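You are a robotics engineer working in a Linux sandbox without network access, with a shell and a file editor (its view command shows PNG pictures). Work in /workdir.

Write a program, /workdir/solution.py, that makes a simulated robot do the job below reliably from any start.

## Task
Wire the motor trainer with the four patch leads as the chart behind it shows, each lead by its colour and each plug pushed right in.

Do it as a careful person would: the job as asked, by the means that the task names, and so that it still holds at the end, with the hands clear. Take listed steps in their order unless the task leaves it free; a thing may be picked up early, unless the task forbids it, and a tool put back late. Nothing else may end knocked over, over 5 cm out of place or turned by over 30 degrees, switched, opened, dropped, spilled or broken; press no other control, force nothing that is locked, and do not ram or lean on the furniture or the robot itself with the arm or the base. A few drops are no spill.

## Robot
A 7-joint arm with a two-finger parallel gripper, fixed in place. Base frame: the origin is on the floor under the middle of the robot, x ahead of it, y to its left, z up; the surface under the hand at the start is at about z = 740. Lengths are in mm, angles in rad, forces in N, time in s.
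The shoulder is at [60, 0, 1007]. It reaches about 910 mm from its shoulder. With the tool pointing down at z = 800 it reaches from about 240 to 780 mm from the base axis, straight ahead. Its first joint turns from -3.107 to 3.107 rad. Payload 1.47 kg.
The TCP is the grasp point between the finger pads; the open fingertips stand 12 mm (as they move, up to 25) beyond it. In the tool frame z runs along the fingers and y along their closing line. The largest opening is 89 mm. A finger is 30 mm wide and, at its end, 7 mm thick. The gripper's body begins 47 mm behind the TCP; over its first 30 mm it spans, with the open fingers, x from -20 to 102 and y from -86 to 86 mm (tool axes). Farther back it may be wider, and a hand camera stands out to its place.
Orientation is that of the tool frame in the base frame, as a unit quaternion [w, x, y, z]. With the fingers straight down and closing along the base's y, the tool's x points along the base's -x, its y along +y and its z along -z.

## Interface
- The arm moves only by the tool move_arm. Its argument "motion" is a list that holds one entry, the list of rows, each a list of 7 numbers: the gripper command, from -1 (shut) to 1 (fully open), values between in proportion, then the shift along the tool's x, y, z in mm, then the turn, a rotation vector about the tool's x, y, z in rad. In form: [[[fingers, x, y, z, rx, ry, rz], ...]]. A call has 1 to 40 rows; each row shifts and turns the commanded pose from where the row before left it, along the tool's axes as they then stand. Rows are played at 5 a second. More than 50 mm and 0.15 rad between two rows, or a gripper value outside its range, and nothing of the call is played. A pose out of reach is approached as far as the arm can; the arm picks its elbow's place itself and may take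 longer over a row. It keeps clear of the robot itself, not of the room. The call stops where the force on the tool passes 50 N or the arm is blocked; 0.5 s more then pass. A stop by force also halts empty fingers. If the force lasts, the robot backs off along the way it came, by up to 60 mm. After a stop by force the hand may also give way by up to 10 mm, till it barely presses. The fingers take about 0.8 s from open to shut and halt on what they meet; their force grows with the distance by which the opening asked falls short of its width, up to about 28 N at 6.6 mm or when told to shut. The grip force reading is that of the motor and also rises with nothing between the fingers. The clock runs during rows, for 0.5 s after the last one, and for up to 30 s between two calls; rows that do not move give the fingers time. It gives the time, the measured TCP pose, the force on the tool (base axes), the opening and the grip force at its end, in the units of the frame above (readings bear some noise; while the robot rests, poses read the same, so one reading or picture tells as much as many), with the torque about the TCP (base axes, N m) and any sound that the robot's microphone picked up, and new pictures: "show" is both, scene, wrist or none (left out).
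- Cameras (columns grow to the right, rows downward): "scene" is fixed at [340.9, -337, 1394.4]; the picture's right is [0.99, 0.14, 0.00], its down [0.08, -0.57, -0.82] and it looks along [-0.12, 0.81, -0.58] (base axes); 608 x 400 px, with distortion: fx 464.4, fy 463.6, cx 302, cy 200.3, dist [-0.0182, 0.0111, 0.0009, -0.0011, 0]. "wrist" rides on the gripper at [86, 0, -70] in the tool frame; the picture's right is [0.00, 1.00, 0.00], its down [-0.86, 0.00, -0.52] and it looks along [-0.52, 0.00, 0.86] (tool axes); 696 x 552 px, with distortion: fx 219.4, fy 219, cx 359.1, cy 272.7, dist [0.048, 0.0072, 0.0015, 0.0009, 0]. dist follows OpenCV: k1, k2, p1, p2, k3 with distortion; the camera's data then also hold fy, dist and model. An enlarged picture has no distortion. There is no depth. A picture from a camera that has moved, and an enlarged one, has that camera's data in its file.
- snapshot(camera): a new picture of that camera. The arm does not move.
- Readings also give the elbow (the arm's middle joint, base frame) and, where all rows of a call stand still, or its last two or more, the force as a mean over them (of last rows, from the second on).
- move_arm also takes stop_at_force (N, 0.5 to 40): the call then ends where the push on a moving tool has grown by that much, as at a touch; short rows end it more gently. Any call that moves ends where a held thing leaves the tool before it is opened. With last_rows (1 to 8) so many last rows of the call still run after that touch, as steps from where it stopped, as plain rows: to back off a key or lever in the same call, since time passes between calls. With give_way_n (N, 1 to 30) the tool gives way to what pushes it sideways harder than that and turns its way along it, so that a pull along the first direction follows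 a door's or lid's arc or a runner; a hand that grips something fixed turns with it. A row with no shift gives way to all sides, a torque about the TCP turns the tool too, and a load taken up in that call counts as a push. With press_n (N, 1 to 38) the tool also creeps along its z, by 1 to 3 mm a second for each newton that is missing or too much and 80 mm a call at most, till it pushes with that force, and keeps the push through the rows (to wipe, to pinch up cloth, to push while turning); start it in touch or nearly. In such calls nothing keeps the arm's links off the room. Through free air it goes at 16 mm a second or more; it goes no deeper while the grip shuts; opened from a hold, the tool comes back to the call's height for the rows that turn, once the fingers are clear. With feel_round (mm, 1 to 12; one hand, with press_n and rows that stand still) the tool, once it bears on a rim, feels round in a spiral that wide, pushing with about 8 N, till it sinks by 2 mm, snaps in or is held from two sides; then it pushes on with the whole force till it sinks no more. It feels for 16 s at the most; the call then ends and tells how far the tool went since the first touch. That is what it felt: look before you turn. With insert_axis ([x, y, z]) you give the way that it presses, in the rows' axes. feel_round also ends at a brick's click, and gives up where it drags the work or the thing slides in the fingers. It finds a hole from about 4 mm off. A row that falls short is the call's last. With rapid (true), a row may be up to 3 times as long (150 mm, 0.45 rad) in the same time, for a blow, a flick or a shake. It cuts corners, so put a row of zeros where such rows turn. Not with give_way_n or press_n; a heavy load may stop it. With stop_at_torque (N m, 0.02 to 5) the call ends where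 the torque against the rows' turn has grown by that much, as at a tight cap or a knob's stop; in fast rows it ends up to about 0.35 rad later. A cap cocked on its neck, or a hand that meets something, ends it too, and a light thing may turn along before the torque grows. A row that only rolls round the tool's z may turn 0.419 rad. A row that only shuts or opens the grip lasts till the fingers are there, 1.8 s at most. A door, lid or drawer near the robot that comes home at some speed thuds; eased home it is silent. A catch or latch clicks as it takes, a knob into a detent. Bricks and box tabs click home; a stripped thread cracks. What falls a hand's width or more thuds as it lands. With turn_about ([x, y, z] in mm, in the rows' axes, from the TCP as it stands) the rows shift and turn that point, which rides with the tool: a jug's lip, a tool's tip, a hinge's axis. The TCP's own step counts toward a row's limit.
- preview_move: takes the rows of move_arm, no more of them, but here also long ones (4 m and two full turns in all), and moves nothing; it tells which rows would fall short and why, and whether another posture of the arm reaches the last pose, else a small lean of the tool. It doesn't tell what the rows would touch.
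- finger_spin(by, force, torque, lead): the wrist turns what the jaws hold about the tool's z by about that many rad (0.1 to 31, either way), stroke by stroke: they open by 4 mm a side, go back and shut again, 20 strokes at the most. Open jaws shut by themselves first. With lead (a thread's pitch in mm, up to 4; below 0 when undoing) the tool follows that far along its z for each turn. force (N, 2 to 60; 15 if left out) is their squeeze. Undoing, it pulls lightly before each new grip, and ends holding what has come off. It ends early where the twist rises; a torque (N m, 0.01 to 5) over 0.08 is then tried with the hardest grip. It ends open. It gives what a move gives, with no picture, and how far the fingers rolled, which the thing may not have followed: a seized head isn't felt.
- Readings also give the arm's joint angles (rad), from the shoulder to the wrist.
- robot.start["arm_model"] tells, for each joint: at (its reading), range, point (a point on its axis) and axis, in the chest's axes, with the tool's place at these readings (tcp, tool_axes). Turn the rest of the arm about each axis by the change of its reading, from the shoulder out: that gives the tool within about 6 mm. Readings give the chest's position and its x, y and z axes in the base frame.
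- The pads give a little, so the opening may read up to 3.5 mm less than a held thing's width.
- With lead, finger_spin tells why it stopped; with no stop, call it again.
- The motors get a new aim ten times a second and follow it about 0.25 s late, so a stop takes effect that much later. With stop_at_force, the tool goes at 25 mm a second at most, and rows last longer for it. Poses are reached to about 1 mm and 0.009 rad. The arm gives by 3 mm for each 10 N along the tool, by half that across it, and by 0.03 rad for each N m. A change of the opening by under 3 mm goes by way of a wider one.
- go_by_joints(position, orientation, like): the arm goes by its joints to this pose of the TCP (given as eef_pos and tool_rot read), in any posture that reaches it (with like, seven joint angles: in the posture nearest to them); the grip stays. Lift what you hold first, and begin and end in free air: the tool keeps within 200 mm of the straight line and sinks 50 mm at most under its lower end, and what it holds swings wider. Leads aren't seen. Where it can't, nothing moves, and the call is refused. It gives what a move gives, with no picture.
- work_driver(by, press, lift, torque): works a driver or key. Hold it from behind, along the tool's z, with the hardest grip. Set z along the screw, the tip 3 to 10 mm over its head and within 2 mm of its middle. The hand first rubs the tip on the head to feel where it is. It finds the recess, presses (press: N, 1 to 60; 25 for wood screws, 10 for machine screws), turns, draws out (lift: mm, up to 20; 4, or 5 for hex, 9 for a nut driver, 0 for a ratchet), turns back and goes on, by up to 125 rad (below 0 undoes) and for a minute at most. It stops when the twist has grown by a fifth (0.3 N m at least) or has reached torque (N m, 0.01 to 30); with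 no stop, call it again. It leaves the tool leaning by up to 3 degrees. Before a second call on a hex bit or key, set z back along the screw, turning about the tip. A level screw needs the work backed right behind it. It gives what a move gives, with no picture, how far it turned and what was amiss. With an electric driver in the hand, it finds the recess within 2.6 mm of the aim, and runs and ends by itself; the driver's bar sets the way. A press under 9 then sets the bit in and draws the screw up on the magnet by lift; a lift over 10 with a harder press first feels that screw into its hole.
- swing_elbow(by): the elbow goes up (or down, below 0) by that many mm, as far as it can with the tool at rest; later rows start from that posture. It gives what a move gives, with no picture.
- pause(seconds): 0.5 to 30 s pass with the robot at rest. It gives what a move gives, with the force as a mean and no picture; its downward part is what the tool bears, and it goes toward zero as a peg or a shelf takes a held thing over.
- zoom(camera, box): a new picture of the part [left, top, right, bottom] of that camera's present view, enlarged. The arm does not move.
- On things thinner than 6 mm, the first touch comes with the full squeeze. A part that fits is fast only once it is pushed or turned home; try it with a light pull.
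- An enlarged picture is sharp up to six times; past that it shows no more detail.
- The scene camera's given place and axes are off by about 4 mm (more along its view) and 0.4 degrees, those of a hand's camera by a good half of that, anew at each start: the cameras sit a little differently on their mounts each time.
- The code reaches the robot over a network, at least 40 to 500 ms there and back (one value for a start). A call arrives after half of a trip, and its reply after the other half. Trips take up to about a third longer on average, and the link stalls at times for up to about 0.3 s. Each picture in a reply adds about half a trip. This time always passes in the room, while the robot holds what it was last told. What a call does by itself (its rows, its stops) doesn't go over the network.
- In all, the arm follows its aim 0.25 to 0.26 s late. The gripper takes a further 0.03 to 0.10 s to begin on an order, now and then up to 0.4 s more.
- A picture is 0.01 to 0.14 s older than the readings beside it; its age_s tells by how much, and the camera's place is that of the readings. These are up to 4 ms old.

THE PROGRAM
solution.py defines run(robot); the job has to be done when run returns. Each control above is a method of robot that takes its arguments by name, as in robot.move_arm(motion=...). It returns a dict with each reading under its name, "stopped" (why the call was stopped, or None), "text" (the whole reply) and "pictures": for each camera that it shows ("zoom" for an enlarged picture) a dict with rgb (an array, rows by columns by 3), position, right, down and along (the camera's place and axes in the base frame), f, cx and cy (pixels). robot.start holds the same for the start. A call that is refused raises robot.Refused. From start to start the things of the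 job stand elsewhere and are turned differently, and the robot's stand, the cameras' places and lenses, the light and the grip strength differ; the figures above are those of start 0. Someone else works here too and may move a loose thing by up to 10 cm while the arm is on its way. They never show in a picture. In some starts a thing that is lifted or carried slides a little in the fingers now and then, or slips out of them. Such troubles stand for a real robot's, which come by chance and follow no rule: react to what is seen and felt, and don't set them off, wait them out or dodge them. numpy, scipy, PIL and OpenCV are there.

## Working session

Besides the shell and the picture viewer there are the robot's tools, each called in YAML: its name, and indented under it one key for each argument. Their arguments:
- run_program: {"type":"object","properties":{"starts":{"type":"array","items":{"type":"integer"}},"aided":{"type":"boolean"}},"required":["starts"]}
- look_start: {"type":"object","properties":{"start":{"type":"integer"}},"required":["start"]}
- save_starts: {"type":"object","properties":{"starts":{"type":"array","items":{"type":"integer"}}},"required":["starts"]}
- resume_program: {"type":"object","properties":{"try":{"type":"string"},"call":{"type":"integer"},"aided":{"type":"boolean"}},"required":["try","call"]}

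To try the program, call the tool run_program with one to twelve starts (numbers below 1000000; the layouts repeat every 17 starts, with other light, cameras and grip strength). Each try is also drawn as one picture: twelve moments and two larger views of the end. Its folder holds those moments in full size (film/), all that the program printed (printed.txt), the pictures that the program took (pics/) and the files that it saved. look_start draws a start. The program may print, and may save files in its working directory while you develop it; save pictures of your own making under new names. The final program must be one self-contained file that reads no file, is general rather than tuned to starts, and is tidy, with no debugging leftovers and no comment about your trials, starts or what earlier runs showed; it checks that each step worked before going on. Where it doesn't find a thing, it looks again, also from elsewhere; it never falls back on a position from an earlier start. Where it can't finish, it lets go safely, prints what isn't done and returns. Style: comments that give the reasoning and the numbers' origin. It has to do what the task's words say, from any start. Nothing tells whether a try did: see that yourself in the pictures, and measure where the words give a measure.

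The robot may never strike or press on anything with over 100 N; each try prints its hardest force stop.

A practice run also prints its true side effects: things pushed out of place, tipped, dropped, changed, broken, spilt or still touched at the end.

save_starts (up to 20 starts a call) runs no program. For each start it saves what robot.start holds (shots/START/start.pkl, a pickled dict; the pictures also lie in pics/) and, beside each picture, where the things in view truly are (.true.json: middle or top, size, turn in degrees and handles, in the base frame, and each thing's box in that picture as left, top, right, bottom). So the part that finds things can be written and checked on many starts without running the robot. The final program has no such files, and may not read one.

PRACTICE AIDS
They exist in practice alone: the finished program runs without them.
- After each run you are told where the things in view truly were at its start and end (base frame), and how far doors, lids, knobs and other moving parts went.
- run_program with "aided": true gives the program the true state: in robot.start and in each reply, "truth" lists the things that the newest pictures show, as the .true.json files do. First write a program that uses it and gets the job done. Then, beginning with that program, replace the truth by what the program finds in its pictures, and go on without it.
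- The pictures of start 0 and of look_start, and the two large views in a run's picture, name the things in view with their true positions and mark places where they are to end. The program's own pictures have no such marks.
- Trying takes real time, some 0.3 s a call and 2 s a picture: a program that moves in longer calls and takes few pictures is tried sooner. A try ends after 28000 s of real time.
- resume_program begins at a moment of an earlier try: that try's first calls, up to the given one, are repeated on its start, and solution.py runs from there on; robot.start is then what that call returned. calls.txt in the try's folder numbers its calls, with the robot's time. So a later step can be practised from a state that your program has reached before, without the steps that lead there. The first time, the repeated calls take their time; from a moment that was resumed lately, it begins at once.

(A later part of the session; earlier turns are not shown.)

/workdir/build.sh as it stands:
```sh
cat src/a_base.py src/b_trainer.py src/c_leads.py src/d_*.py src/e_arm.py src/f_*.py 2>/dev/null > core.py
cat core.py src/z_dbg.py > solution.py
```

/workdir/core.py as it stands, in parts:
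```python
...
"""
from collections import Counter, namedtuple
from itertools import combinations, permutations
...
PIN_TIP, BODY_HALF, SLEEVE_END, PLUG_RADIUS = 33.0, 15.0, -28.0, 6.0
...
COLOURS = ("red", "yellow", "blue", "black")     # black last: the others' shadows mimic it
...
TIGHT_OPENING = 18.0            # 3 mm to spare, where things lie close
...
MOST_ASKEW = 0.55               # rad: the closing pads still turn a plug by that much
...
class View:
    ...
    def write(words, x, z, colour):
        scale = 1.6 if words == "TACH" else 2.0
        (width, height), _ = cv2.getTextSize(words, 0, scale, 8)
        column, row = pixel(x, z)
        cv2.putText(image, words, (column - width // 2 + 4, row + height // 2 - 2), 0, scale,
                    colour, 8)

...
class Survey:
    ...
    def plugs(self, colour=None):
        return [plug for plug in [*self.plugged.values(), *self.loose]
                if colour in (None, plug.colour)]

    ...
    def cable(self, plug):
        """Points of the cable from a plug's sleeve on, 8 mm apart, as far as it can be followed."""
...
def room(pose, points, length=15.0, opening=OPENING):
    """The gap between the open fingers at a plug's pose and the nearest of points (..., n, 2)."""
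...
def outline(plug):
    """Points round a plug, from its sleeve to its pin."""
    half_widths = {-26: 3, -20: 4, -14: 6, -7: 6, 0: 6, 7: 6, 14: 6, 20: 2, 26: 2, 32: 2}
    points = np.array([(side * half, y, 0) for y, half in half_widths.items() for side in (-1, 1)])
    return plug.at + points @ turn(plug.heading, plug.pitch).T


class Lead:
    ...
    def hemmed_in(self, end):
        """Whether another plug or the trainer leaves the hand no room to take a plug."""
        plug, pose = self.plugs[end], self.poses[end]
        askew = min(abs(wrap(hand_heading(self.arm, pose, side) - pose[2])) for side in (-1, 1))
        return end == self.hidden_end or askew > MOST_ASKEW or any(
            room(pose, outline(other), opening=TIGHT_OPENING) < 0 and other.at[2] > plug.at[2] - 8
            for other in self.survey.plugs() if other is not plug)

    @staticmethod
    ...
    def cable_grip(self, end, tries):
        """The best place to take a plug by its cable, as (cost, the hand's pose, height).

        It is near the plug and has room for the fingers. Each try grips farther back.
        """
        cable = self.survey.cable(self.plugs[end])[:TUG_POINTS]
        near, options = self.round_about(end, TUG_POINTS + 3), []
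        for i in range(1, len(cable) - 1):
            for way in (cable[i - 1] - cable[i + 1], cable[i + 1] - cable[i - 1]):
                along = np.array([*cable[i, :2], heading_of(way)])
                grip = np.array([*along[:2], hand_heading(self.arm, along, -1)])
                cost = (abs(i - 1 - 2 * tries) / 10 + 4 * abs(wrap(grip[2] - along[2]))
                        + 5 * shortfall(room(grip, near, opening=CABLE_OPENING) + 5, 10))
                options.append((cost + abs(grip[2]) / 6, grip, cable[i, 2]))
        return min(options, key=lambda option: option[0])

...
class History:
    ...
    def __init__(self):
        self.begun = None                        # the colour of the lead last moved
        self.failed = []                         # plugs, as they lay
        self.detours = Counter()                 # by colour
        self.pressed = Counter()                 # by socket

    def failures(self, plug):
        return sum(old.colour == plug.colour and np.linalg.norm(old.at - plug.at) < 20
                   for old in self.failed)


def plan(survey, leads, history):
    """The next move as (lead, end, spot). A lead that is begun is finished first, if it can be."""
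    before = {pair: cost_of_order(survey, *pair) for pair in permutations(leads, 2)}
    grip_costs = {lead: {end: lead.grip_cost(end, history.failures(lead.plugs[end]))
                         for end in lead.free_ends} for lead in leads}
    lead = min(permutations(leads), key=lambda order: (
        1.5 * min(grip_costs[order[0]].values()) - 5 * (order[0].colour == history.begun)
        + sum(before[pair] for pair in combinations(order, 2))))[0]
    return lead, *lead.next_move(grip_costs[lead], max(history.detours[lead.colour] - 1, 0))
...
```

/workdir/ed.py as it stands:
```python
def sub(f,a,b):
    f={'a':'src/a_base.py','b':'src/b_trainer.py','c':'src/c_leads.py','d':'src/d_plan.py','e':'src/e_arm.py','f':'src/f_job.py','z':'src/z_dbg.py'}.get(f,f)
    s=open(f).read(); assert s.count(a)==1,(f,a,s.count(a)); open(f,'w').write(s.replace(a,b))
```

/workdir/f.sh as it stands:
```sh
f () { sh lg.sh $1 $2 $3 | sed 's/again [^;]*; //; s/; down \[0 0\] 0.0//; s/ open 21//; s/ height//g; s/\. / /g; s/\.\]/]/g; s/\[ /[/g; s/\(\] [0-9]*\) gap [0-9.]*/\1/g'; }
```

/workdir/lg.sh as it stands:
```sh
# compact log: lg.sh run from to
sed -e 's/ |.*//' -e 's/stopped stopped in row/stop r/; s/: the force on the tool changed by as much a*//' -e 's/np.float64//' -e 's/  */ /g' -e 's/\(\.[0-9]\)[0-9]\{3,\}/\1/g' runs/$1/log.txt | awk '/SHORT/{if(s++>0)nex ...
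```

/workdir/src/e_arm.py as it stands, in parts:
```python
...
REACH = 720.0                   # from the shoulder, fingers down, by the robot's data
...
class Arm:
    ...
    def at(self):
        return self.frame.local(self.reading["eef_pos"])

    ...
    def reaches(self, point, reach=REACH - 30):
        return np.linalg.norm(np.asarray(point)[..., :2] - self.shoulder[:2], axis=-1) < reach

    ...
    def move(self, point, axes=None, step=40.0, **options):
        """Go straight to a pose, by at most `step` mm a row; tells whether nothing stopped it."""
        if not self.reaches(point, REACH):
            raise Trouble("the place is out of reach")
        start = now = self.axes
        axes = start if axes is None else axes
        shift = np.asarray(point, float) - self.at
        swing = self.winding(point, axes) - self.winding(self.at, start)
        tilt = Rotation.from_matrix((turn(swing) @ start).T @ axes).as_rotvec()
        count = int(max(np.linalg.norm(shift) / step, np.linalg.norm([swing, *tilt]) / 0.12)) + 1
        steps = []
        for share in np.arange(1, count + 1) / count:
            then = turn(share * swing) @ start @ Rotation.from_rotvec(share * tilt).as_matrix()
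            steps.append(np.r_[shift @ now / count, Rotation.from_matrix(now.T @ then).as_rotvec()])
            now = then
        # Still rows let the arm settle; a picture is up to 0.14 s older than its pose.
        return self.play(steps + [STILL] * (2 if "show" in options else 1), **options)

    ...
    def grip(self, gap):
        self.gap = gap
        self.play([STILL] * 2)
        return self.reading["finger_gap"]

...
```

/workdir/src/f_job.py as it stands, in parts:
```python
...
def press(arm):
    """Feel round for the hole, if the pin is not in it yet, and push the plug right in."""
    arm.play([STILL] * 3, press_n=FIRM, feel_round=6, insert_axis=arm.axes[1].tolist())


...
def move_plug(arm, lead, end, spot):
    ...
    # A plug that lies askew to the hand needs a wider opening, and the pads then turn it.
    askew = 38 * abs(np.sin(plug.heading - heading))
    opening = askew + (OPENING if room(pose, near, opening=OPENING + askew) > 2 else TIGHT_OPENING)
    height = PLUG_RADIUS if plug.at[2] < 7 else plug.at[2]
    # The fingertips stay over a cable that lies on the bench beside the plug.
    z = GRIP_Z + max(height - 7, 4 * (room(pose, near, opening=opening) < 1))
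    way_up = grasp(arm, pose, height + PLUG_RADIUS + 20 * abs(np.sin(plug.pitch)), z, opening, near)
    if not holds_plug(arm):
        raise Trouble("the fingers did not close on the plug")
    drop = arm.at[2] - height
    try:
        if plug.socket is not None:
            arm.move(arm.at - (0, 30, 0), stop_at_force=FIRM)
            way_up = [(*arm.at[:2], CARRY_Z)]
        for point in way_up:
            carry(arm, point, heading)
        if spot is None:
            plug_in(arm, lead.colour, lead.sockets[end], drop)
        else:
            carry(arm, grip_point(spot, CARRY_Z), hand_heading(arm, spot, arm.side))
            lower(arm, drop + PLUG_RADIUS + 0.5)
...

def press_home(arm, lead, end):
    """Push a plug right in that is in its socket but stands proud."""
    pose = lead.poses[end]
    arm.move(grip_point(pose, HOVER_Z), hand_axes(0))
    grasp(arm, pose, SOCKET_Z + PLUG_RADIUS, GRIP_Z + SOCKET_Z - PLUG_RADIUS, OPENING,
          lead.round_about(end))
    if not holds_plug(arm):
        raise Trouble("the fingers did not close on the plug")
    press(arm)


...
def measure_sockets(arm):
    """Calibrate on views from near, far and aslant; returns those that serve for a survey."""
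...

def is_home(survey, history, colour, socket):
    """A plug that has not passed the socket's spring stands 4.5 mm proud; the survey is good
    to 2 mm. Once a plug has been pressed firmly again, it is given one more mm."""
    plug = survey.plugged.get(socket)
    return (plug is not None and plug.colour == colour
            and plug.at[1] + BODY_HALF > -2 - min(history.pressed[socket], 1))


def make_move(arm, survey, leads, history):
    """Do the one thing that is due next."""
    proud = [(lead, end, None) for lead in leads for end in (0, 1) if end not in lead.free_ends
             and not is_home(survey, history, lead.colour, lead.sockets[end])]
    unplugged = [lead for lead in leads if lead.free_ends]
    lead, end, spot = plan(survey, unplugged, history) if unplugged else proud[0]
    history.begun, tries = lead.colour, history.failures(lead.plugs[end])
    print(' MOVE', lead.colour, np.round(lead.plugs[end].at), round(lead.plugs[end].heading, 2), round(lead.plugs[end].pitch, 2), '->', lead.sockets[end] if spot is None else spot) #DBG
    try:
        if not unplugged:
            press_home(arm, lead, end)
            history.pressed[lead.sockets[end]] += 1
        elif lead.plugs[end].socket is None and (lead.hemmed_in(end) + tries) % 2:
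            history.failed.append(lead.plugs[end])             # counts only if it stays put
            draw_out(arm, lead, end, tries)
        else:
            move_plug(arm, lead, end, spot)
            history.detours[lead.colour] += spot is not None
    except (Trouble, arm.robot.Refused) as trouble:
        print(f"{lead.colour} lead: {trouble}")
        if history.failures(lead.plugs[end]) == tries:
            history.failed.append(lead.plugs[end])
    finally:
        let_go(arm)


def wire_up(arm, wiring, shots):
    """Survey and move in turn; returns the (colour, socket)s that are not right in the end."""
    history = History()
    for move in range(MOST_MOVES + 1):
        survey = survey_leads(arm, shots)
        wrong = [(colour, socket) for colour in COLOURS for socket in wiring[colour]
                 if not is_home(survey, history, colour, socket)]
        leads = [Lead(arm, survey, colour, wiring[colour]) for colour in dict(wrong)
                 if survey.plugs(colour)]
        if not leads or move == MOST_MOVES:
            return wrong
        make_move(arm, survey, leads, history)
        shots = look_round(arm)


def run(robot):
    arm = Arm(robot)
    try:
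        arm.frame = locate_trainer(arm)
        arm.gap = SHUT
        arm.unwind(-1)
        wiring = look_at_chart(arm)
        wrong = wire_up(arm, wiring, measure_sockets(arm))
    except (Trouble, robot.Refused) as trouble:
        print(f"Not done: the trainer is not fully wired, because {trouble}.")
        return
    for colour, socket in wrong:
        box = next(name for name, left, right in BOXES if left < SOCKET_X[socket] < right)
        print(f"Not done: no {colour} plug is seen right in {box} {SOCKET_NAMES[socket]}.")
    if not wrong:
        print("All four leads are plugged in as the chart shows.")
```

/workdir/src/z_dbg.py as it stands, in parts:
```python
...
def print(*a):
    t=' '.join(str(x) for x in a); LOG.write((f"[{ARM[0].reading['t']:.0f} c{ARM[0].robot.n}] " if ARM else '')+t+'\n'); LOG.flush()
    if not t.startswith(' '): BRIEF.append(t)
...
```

run_program:
  starts: [34,35,36,37,38,39]
  aided: true

```text
start 34: the program ran to its end; ended at 519 s after 215 calls; force stops 0; side effects: none; picture: runs/014_start34/film.png
truly, at the start (base frame, mm): red patch lead middle [241.0, 325.0, 744.0]; red patch plug middle [275.0, 430.0, 746.0], turned -42.0 degrees; red patch plug middle [342.0, 370.0, 746.0], turned -42.0 degrees; black patch lead middle [159.0, 420.0, 743.0]; black patch plug middle [148.0, 530.0, 746.0], turned -18.0 degrees; black patch plug middle [233.0, 502.0, 746.0], turned -18.0 degrees; yellow patch lead middle [427.0, 168.0, 743.0]; yellow patch plug middle [398.0, 275.0, 746.0], turned -9.0 degrees; yellow patch plug middle [487.0, 261.0, 746.0], turned -9.0 degrees; blue patch lead middle [281.0, 317.0, 743.0]; blue patch plug middle [314.0, 423.0, 746.0], turned -42.0 degrees; blue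 patch plug middle [382.0, 363.0, 746.0], turned -42.0 degrees; blue fuse middle [27.0, 694.0, 762.0], turned -45.0 degrees; processor module middle [-48.0, 670.0, 761.0], turned -45.0 degrees; red fuse middle [-10.0, 731.0, 762.0], turned -45.0 degrees; terminal plug middle [77.0, 743.0, 765.0], turned -45.0 degrees
truly, at the end (base frame, mm): red patch lead middle [183.0, 491.0, 769.0]; red patch plug middle [208.0, 604.0, 782.0], turned -45.0 degrees; red patch plug middle [296.0, 516.0, 782.0], turned -45.0 degrees; black patch lead middle [214.0, 461.0, 765.0]; black patch plug middle [240.0, 572.0, 782.0], turned -45.0 degrees; black patch plug middle [328.0, 484.0, 782.0], turned -45.0 degrees; yellow patch lead middle [359.0, 323.0, 768.0]; yellow patch plug middle [364.0, 449.0, 782.0], turned -45.0 degrees; yellow patch plug middle [484.0, 328.0, 782.0], turned -45.0 degrees; blue patch lead middle [356.0, 316.0, 765.0]; blue patch plug middle [395.0, 417.0, 782.0], turned -45.0 degrees; blue patch plug middle [452.0, 360.0, 782.0], turned -44.0 degrees; wiring chart middle [504.0, 628.0, 915.0], turned -46.0 degrees; terminal plug middle [77.0, 743.0, 765.0], turned -45.0 degrees; jumper wire carton middle [626.0, 199.0, 748.0], turned -48.0 degrees; blue fuse middle [27.0, 694.0, 762.0], turned -45.0 degrees
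truly, parts that move: brown kit box inner wall turns from 90 (shut) to 0 (open) degrees: -0 at the start, -0 to -0 on the way, -0 at the end
bla2; bla4; red-p; red3; red1; blu7; blu6; yel8; yel5; All four leads are plugged in as the chart shows. END 8

start 35: the program ran to its end; ended at 570 s after 231 calls; force stops 0; side effects: none; picture: runs/014_start35/film.png
truly, at the start (base frame, mm): red patch lead middle [253.0, 418.0, 744.0]; red patch plug middle [288.0, 516.0, 746.0], turned -45.0 degrees; red patch plug middle [356.0, 466.0, 746.0], turned -43.0 degrees; black patch lead middle [175.0, 464.0, 745.0]; black patch plug middle [166.0, 578.0, 746.0], turned -20.0 degrees; black patch plug middle [248.0, 541.0, 746.0], turned -18.0 degrees; yellow patch lead middle [311.0, 233.0, 743.0]; yellow patch plug middle [361.0, 332.0, 746.0], turned -51.0 degrees; yellow patch plug middle [418.0, 262.0, 746.0], turned -51.0 degrees; blue patch lead middle [252.0, 335.0, 744.0]; blue patch plug middle [283.0, 442.0, 746.0], turned -39.0 degrees; blue patch plug middle [350.0, 382.0, 746.0], turned -41.0 degrees; pocket multimeter middle [559.0, 61.0, 748.0], turned 43.0 degrees; servo carton middle [629.0, 132.0, 750.0], turned -41.0 degrees; brown kit box right front ear middle [656.0, -66.0, 741.0], turned to -0.0 degrees (shut 90.0, open 0.0)
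truly, at the end (base frame, mm): red patch lead middle [254.0, 491.0, 767.0]; red patch plug middle [279.0, 604.0, 782.0], turned -45.0 degrees; red patch plug middle [367.0, 516.0, 782.0], turned -45.0 degrees; black patch lead middle [286.0, 459.0, 769.0]; black patch plug middle [311.0, 572.0, 782.0], turned -45.0 degrees; black patch plug middle [399.0, 484.0, 782.0], turned -45.0 degrees; yellow patch lead middle [429.0, 323.0, 768.0]; yellow patch plug middle [434.0, 449.0, 782.0], turned -45.0 degrees; yellow patch plug middle [554.0, 328.0, 782.0], turned -45.0 degrees; blue patch lead middle [424.0, 318.0, 769.0]; blue patch plug middle [466.0, 417.0, 782.0], turned -45.0 degrees; blue patch plug middle [523.0, 360.0, 782.0], turned -45.0 degrees; wiring chart middle [578.0, 631.0, 915.0], turned -46.0 degrees; terminal plug middle [148.0, 743.0, 765.0], turned -45.0 degrees; jumper wire carton middle [696.0, 199.0, 748.0], turned -48.0 degrees; blue fuse middle [98.0, 694.0, 762.0], turned -45.0 degrees
truly, parts that move: brown kit box right front ear turns from 90 (shut) to 0 (open) degrees: -0 at the start, -0 to -0 on the way, -0 at the end; brown kit box inner wall turns from 90 (shut) to 0 (open) degrees: -0 at the start, -0 to -0 on the way, -0 at the end
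yel5; yel8; blu-p; blu6; blu7; red1; red3; bla-p; bla2; bla4; All four leads are plugged in as the chart shows. END 8

start 36: the program ran to its end; ended at 589 s after 268 calls; force stops 0; side effects: none; picture: runs/014_start36/film.png
truly, at the start (base frame, mm): red patch lead middle [288.0, 392.0, 743.0]; red patch plug middle [340.0, 490.0, 746.0], turned -52.0 degrees; red patch plug middle [395.0, 418.0, 746.0], turned -52.0 degrees; black patch lead middle [142.0, 454.0, 743.0]; black patch plug middle [114.0, 561.0, 746.0], turned -10.0 degrees; black patch plug middle [203.0, 547.0, 746.0], turned -9.0 degrees; yellow patch lead middle [441.0, 213.0, 743.0]; yellow patch plug middle [418.0, 321.0, 746.0], turned -12.0 degrees; yellow patch plug middle [506.0, 302.0, 746.0], turned -12.0 degrees; blue patch lead middle [345.0, 394.0, 744.0]; blue patch plug middle [398.0, 492.0, 746.0], turned -52.0 degrees; blue patch plug middle [453.0, 420.0, 746.0], turned -52.0 degrees; processor module middle [23.0, 741.0, 761.0], turned -45.0 degrees
truly, at the end (base frame, mm): red patch lead middle [254.0, 562.0, 769.0]; red patch plug middle [279.0, 675.0, 782.0], turned -45.0 degrees; red patch plug middle [367.0, 587.0, 782.0], turned -45.0 degrees; black patch lead middle [286.0, 530.0, 767.0]; black patch plug middle [311.0, 643.0, 782.0], turned -45.0 degrees; black patch plug middle [399.0, 555.0, 782.0], turned -45.0 degrees; yellow patch lead middle [429.0, 394.0, 771.0]; yellow patch plug middle [434.0, 519.0, 782.0], turned -45.0 degrees; yellow patch plug middle [555.0, 399.0, 782.0], turned -45.0 degrees; blue patch lead middle [423.0, 390.0, 766.0]; blue patch plug middle [466.0, 487.0, 782.0], turned -45.0 degrees; blue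 patch plug middle [523.0, 431.0, 782.0], turned -45.0 degrees; wiring chart middle [574.0, 694.0, 915.0], turned -45.0 degrees; terminal plug middle [148.0, 814.0, 765.0], turned -45.0 degrees; blue fuse middle [98.0, 764.0, 762.0], turned -45.0 degrees; jumper wire carton middle [696.0, 270.0, 748.0], turned -48.0 degrees
truly, parts that move: brown kit box inner wall turns from 90 (shut) to 0 (open) degrees: -0 at the start, -0 to -0 on the way, -0 at the end
blu7; blu6; bla-p; bla2; bla4; red-p; red3; red1; yel8; yel5; yellow lead: the fingers did not close on the plug; yel-TUG; yel5; All four leads are plugged in as the chart shows. END 8

start 37: the program ran to its end; ended at 531 s after 237 calls; force stops 0; side effects: none; picture: runs/014_start37/film.png
truly, at the start (base frame, mm): red patch lead middle [389.0, 161.0, 743.0]; red patch plug middle [490.0, 205.0, 746.0], turned -91.0 degrees; red patch plug middle [489.0, 115.0, 746.0], turned -91.0 degrees; black patch lead middle [343.0, 384.0, 743.0]; black patch plug middle [453.0, 371.0, 746.0], turned -121.0 degrees; black patch plug middle [407.0, 294.0, 746.0], turned -121.0 degrees; yellow patch lead middle [237.0, 12.0, 741.0]; yellow patch plug middle [346.0, 32.0, 746.0], turned -104.0 degrees; yellow patch plug middle [324.0, -55.0, 746.0], turned -104.0 degrees; blue patch lead middle [379.0, -69.0, 743.0]; blue patch plug middle [448.0, 12.0, 746.0], turned -67.0 degrees; blue patch plug middle [483.0, -71.0, 746.0], turned -67.0 degrees; wiring chart middle [755.0, 107.0, 915.0], turned -89.0 degrees
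truly, at the end (base frame, mm): red patch lead middle [427.0, 217.0, 767.0]; red patch plug middle [524.0, 280.0, 782.0], turned -90.0 degrees; red patch plug middle [524.0, 155.0, 782.0], turned -90.0 degrees; black patch lead middle [427.0, 173.0, 769.0]; black patch plug middle [524.0, 235.0, 782.0], turned -90.0 degrees; black patch plug middle [524.0, 110.0, 782.0], turned -90.0 degrees; yellow patch lead middle [431.0, -25.0, 771.0]; yellow patch plug middle [524.0, 60.0, 782.0], turned -90.0 degrees; yellow patch plug middle [524.0, -110.0, 782.0], turned -90.0 degrees; blue patch lead middle [431.0, -28.0, 769.0]; blue patch plug middle [524.0, 15.0, 782.0], turned -90.0 degrees; blue patch plug middle [524.0, -65.0, 782.0], turned -90.0 degrees; wiring chart middle [755.0, 107.0, 915.0], turned -89.0 degrees; terminal plug middle [530.0, 471.0, 765.0], turned -90.0 degrees; blue fuse middle [460.0, 471.0, 762.0], turned -90.0 degrees; jumper wire carton middle [533.0, -302.0, 748.0], turned -93.0 degrees
truly, parts that move: brown kit box inner wall turns from 90 (shut) to 0 (open) degrees: -0 at the start, -0 to -0 on the way, -0 at the end
red3; red1; blu6; blu7; yel-p; yel5; yel8; bla-p; bla2; bla4; All four leads are plugged in as the chart shows. END 8

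start 38: the program ran to its end; ended at 591 s after 230 calls; force stops 0; side effects: none; picture: runs/014_start38/film.png
truly, at the start (base frame, mm): red patch lead middle [265.0, 476.0, 743.0]; red patch plug middle [307.0, 578.0, 746.0], turned -46.0 degrees; red patch plug middle [369.0, 513.0, 746.0], turned -46.0 degrees; black patch lead middle [180.0, 441.0, 743.0]; black patch plug middle [225.0, 542.0, 746.0], turned -48.0 degrees; black patch plug middle [286.0, 475.0, 746.0], turned -48.0 degrees; yellow patch lead middle [497.0, 209.0, 743.0]; yellow patch plug middle [588.0, 271.0, 746.0], turned -80.0 degrees; yellow patch plug middle [604.0, 182.0, 746.0], turned -80.0 degrees; blue patch lead middle [419.0, 304.0, 743.0]; blue patch plug middle [447.0, 411.0, 746.0], turned -39.0 degrees; blue patch plug middle [517.0, 355.0, 746.0], turned -39.0 degrees
truly, at the end (base frame, mm): red patch lead middle [325.0, 491.0, 768.0]; red patch plug middle [349.0, 604.0, 782.0], turned -45.0 degrees; red patch plug middle [438.0, 516.0, 782.0], turned -45.0 degrees; black patch lead middle [356.0, 459.0, 769.0]; black patch plug middle [381.0, 572.0, 782.0], turned -45.0 degrees; black patch plug middle [470.0, 484.0, 782.0], turned -45.0 degrees; yellow patch lead middle [500.0, 323.0, 771.0]; yellow patch plug middle [505.0, 449.0, 782.0], turned -45.0 degrees; yellow patch plug middle [625.0, 328.0, 782.0], turned -45.0 degrees; blue patch lead middle [495.0, 318.0, 766.0]; blue patch plug middle [537.0, 417.0, 782.0], turned -45.0 degrees; blue patch plug middle [593.0, 360.0, 782.0], turned -45.0 degrees; wiring chart middle [653.0, 621.0, 915.0], turned -46.0 degrees; terminal plug middle [218.0, 743.0, 765.0], turned -45.0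 degrees; blue fuse middle [169.0, 694.0, 762.0], turned -45.0 degrees; jumper wire carton middle [767.0, 199.0, 748.0], turned -48.0 degrees
truly, parts that move: brown kit box inner wall turns from 90 (shut) to 0 (open) degrees: -0 at the start, -0 to -0 on the way, -0 at the end
blu7; blu6; yel-p; yel8; yel5; bla-p; bla2; bla4; red1; red3; All four leads are plugged in as the chart shows. END 8

start 39: the program ran to its end; ended at 508 s after 231 calls; force stops 0; side effects: none; picture: runs/014_start39/film.png
truly, at the start (base frame, mm): red patch lead middle [276.0, 383.0, 743.0]; red patch plug middle [276.0, 494.0, 746.0], turned -24.0 degrees; red patch plug middle [358.0, 457.0, 746.0], turned -24.0 degrees; black patch lead middle [160.0, 488.0, 743.0]; black patch plug middle [171.0, 598.0, 746.0], turned -30.0 degrees; black patch plug middle [249.0, 553.0, 746.0], turned -30.0 degrees; yellow patch lead middle [496.0, 196.0, 743.0]; yellow patch plug middle [496.0, 306.0, 746.0], turned -24.0 degrees; yellow patch plug middle [578.0, 269.0, 746.0], turned -24.0 degrees; blue patch lead middle [400.0, 340.0, 743.0]; blue patch plug middle [437.0, 444.0, 746.0], turned -44.0 degrees; blue patch plug middle [502.0, 382.0, 746.0], turned -44.0 degrees
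truly, at the end (base frame, mm): red patch lead middle [290.0, 526.0, 766.0]; red patch plug middle [314.0, 639.0, 782.0], turned -45.0 degrees; red patch plug middle [402.0, 551.0, 782.0], turned -45.0 degrees; black patch lead middle [321.0, 495.0, 769.0]; black patch plug middle [346.0, 608.0, 782.0], turned -45.0 degrees; black patch plug middle [434.0, 519.0, 782.0], turned -45.0 degrees; yellow patch lead middle [465.0, 358.0, 769.0]; yellow patch plug middle [470.0, 484.0, 782.0], turned -45.0 degrees; yellow patch plug middle [590.0, 364.0, 782.0], turned -45.0 degrees; blue patch lead middle [459.0, 354.0, 767.0]; blue patch plug middle [502.0, 452.0, 782.0], turned -45.0 degrees; blue patch plug middle [558.0, 396.0, 782.0], turned -44.0 degrees; wiring chart middle [557.0, 720.0, 915.0], turned -46.0 degrees; terminal plug middle [183.0, 779.0, 765.0], turned -45.0 degrees; jumper wire carton middle [732.0, 234.0, 748.0], turned -48.0 degrees; servo carton middle [665.0, 167.0, 750.0], turned -41.0 degrees
truly, parts that move: brown kit box inner wall turns from 90 (shut) to 0 (open) degrees: -0 at the start, -0 to -0 on the way, -0 at the end
red3; red-TUG; red1; blu6; blu7; yel8; yel5; bla-p; bla2; bla4; All four leads are plugged in as the chart shows. END 8
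```

```bash
cd /workdir; cp -r src src_014; . ./f.sh; f 014_start36 9 11; grep -h "heard\|SHORT" runs/014_*/log.txt | head; for r in runs/014_*; do grep -c joints $r/log.txt; done | xargs; grep -h "push\|touch" runs/014_*/log.txt | sed 's/^[^]]*] *//; s/  */ /g' | paste - - | awk '{print $0}' | grep -v "\] 1$"; python - <<'E'
import cv2
im=cv2.imread('/workdir/runs/014_start37/film.png'); print(im.shape); h=im.shape[0]; cv2.imwrite('/workdir/tmp/m.png',cv2.resize(im[int(h*0.58):],None,fx=0.8,fy=0.8,interpolation=cv2.INTER_AREA))
E
```

```text
[469 c211] survey 9 : 1 in 1red0.5 2bla2.7 3red0.1 4bla3.4 6blu0.7 7blu0.4 8yel-0.8; MOVE yellow [123 -154 6] 0.77 -0.0 -> 5; down [0 45] 1.5; room -13.0 z 30.5 open 32; stop r 4 [0.9, 1.1, 1.8]; stop r 2: the held thing left the tool; the commande [3.0, 2.2, 0.4]; gap 0.1 z 36.1; yellow lead: the fingers did not close on the plug
[502 c227] survey 10 : 1 in 1red0.5 2bla2.7 3red0.0 4bla2.8 6blu0.3 7blu0.4 8yel-1.2; MOVE yellow [112 -148 6] 1.04 0.01 -> 5; tug [164.1 -179.7 -2.1] 5 [92 -171.1 -2.1]; down [9 18] 0.7; room 8.1 z 25.5 open 15; gap 3.3 z 26.4
[544 c246] survey 11 : 1 in 1red0.3 2bla2.6 3red0.6 4bla2.9 6blu0.9 7blu0.9 8yel-0.6; MOVE yellow [44 -134 6] 1.03 -0.0 -> 5; room -0.1 z 30.5 open 35; gap 11.9 z 30.8; inhand [-0.4 10.9 -25 ] 90; held [41.9 -26.2] -0.04; touch [0.2 6.2 -1.3]; push [-0.1 20.1 0.7] 1

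[5 c2]   SHORT [ 1.9 -0.2 -0.9  2.2 -0.2  1.1 -2.7]
[398 c180]   SHORT [ 1.   1.4  1.1  0.5 -1.   1.6 -2.5]
[5 c2]   SHORT [ 0.8 -0.2 -0.6  2.2 -0.1  1.1 -2.8]
1 1 1 2 1 1
(1000, 1280, 3)
```

View /workdir/tmp/m.png

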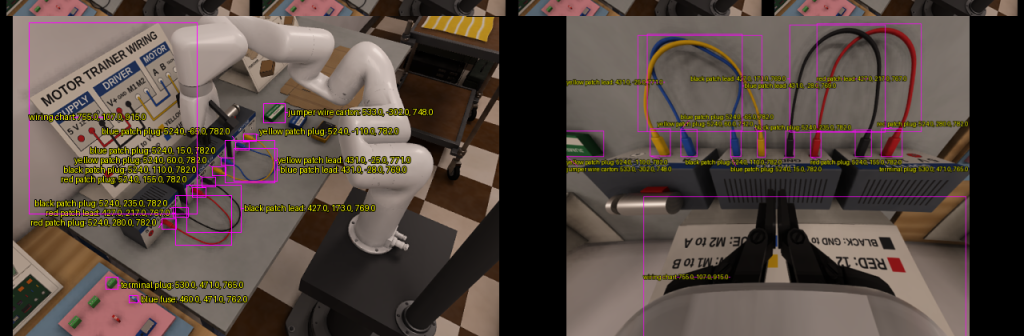

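```bash
cd /workdir; python - <<'E'
from ed import sub
sub('e','if not self.reaches(point, REACH):','if not self.reaches(point, REACH + 40):')
sub('d','''        return end == self.hidden_end or askew > MOST_ASKEW or any(
            room(pose, outline(other), opening=TIGHT_OPENING) < 0 and other.at[2] > plug.at[2] - 8
            for other in self.survey.plugs() if other is not plug)
''','''        if end == self.hidden_end or askew > MOST_ASKEW or not self.arm.reaches(pose, REACH):
            return True
        return any(room(pose, outline(other), opening=TIGHT_OPENING) < 0
                   for other in self.survey.plugs()
                   if other is not plug and other.at[2] > plug.at[2] - 8)
''')
sub('d','''"""Whether another plug or the trainer leaves the hand no room to take a plug."""''','''"""Whether the hand can't get at a plug: for another plug, the trainer or the distance."""''')
sub('d','options.append((cost + abs(grip[2]) / 6, grip, cable[i, 2]))','cost += abs(grip[2]) / 6 + 9 * ~self.arm.reaches(grip)\n                options.append((cost, grip, cable[i, 2]))')
s=open('src/f_job.py').read()
s=s[:s.index('def is_home(')]+s[s.index('def make_move('):]
open('src/f_job.py','w').write(s)
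sub('d','''        self.pressed = Counter()                 # by socket
''','''        self.depths = defaultdict(list)          # by socket: readings of its plug when home
''')
sub('d','''                   for old in self.failed)
''','''                   for old in self.failed)

    def is_home(self, plug):
        """A plug that has not passed the socket's spring stands 4.5 mm proud. A survey is off
        by up to 2 mm, with the light on the plug, but by the same amount each time."""
        depths, depth = self.depths[plug.socket], plug.at[1] + BODY_HALF
        return depth > (np.median(depths) if depths else 0) - 2.25

    def note_home(self, plug):
        self.depths[plug.socket].append(plug.at[1] + BODY_HALF)
''')
sub('a','import Counter, namedtuple','import Counter, defaultdict, namedtuple')
sub('f','''             and not is_home(survey, history, lead.colour, lead.sockets[end])]''','''             and not history.is_home(lead.plugs[end])]''')
sub('f','''            press_home(arm, lead, end)
            history.pressed[lead.sockets[end]] += 1
''','''            if not press_home(arm, lead, end):
                history.depths.pop(lead.sockets[end])          # it was home, and only looks proud
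                history.note_home(lead.plugs[end])
''')
sub('f','''    """Push a plug right in that is in its socket but stands proud."""
    pose = lead.poses[end]
''','''    """Push a plug right in that seems to stand proud; tells whether it went any deeper."""
    pose, clicks = lead.poses[end], arm.clicks
''')
sub('f','''on the plug")
    press(arm)
''','''on the plug")
    y = arm.at[1]
    press(arm)
    return arm.clicks > clicks or arm.at[1] > y + 3
''')
sub('f','''        wrong = [(colour, socket) for colour in COLOURS for socket in wiring[colour]
                 if not is_home(survey, history, colour, socket)]
''','''        wrong = [(colour, socket) for colour in COLOURS for socket in wiring[colour]]
        for plug in survey.plugged.values():
            if (plug.colour, plug.socket) in wrong and history.is_home(plug):
                wrong.remove((plug.colour, plug.socket))
                history.note_home(plug)
''')
sub('f','''measure_sockets(arm))
''','''measure_sockets(arm))
        arm.move((0, -60, 320))                                    # well clear of the work
''')
E
sh build.sh; python -c "import core"
```

```text
(no output)
```

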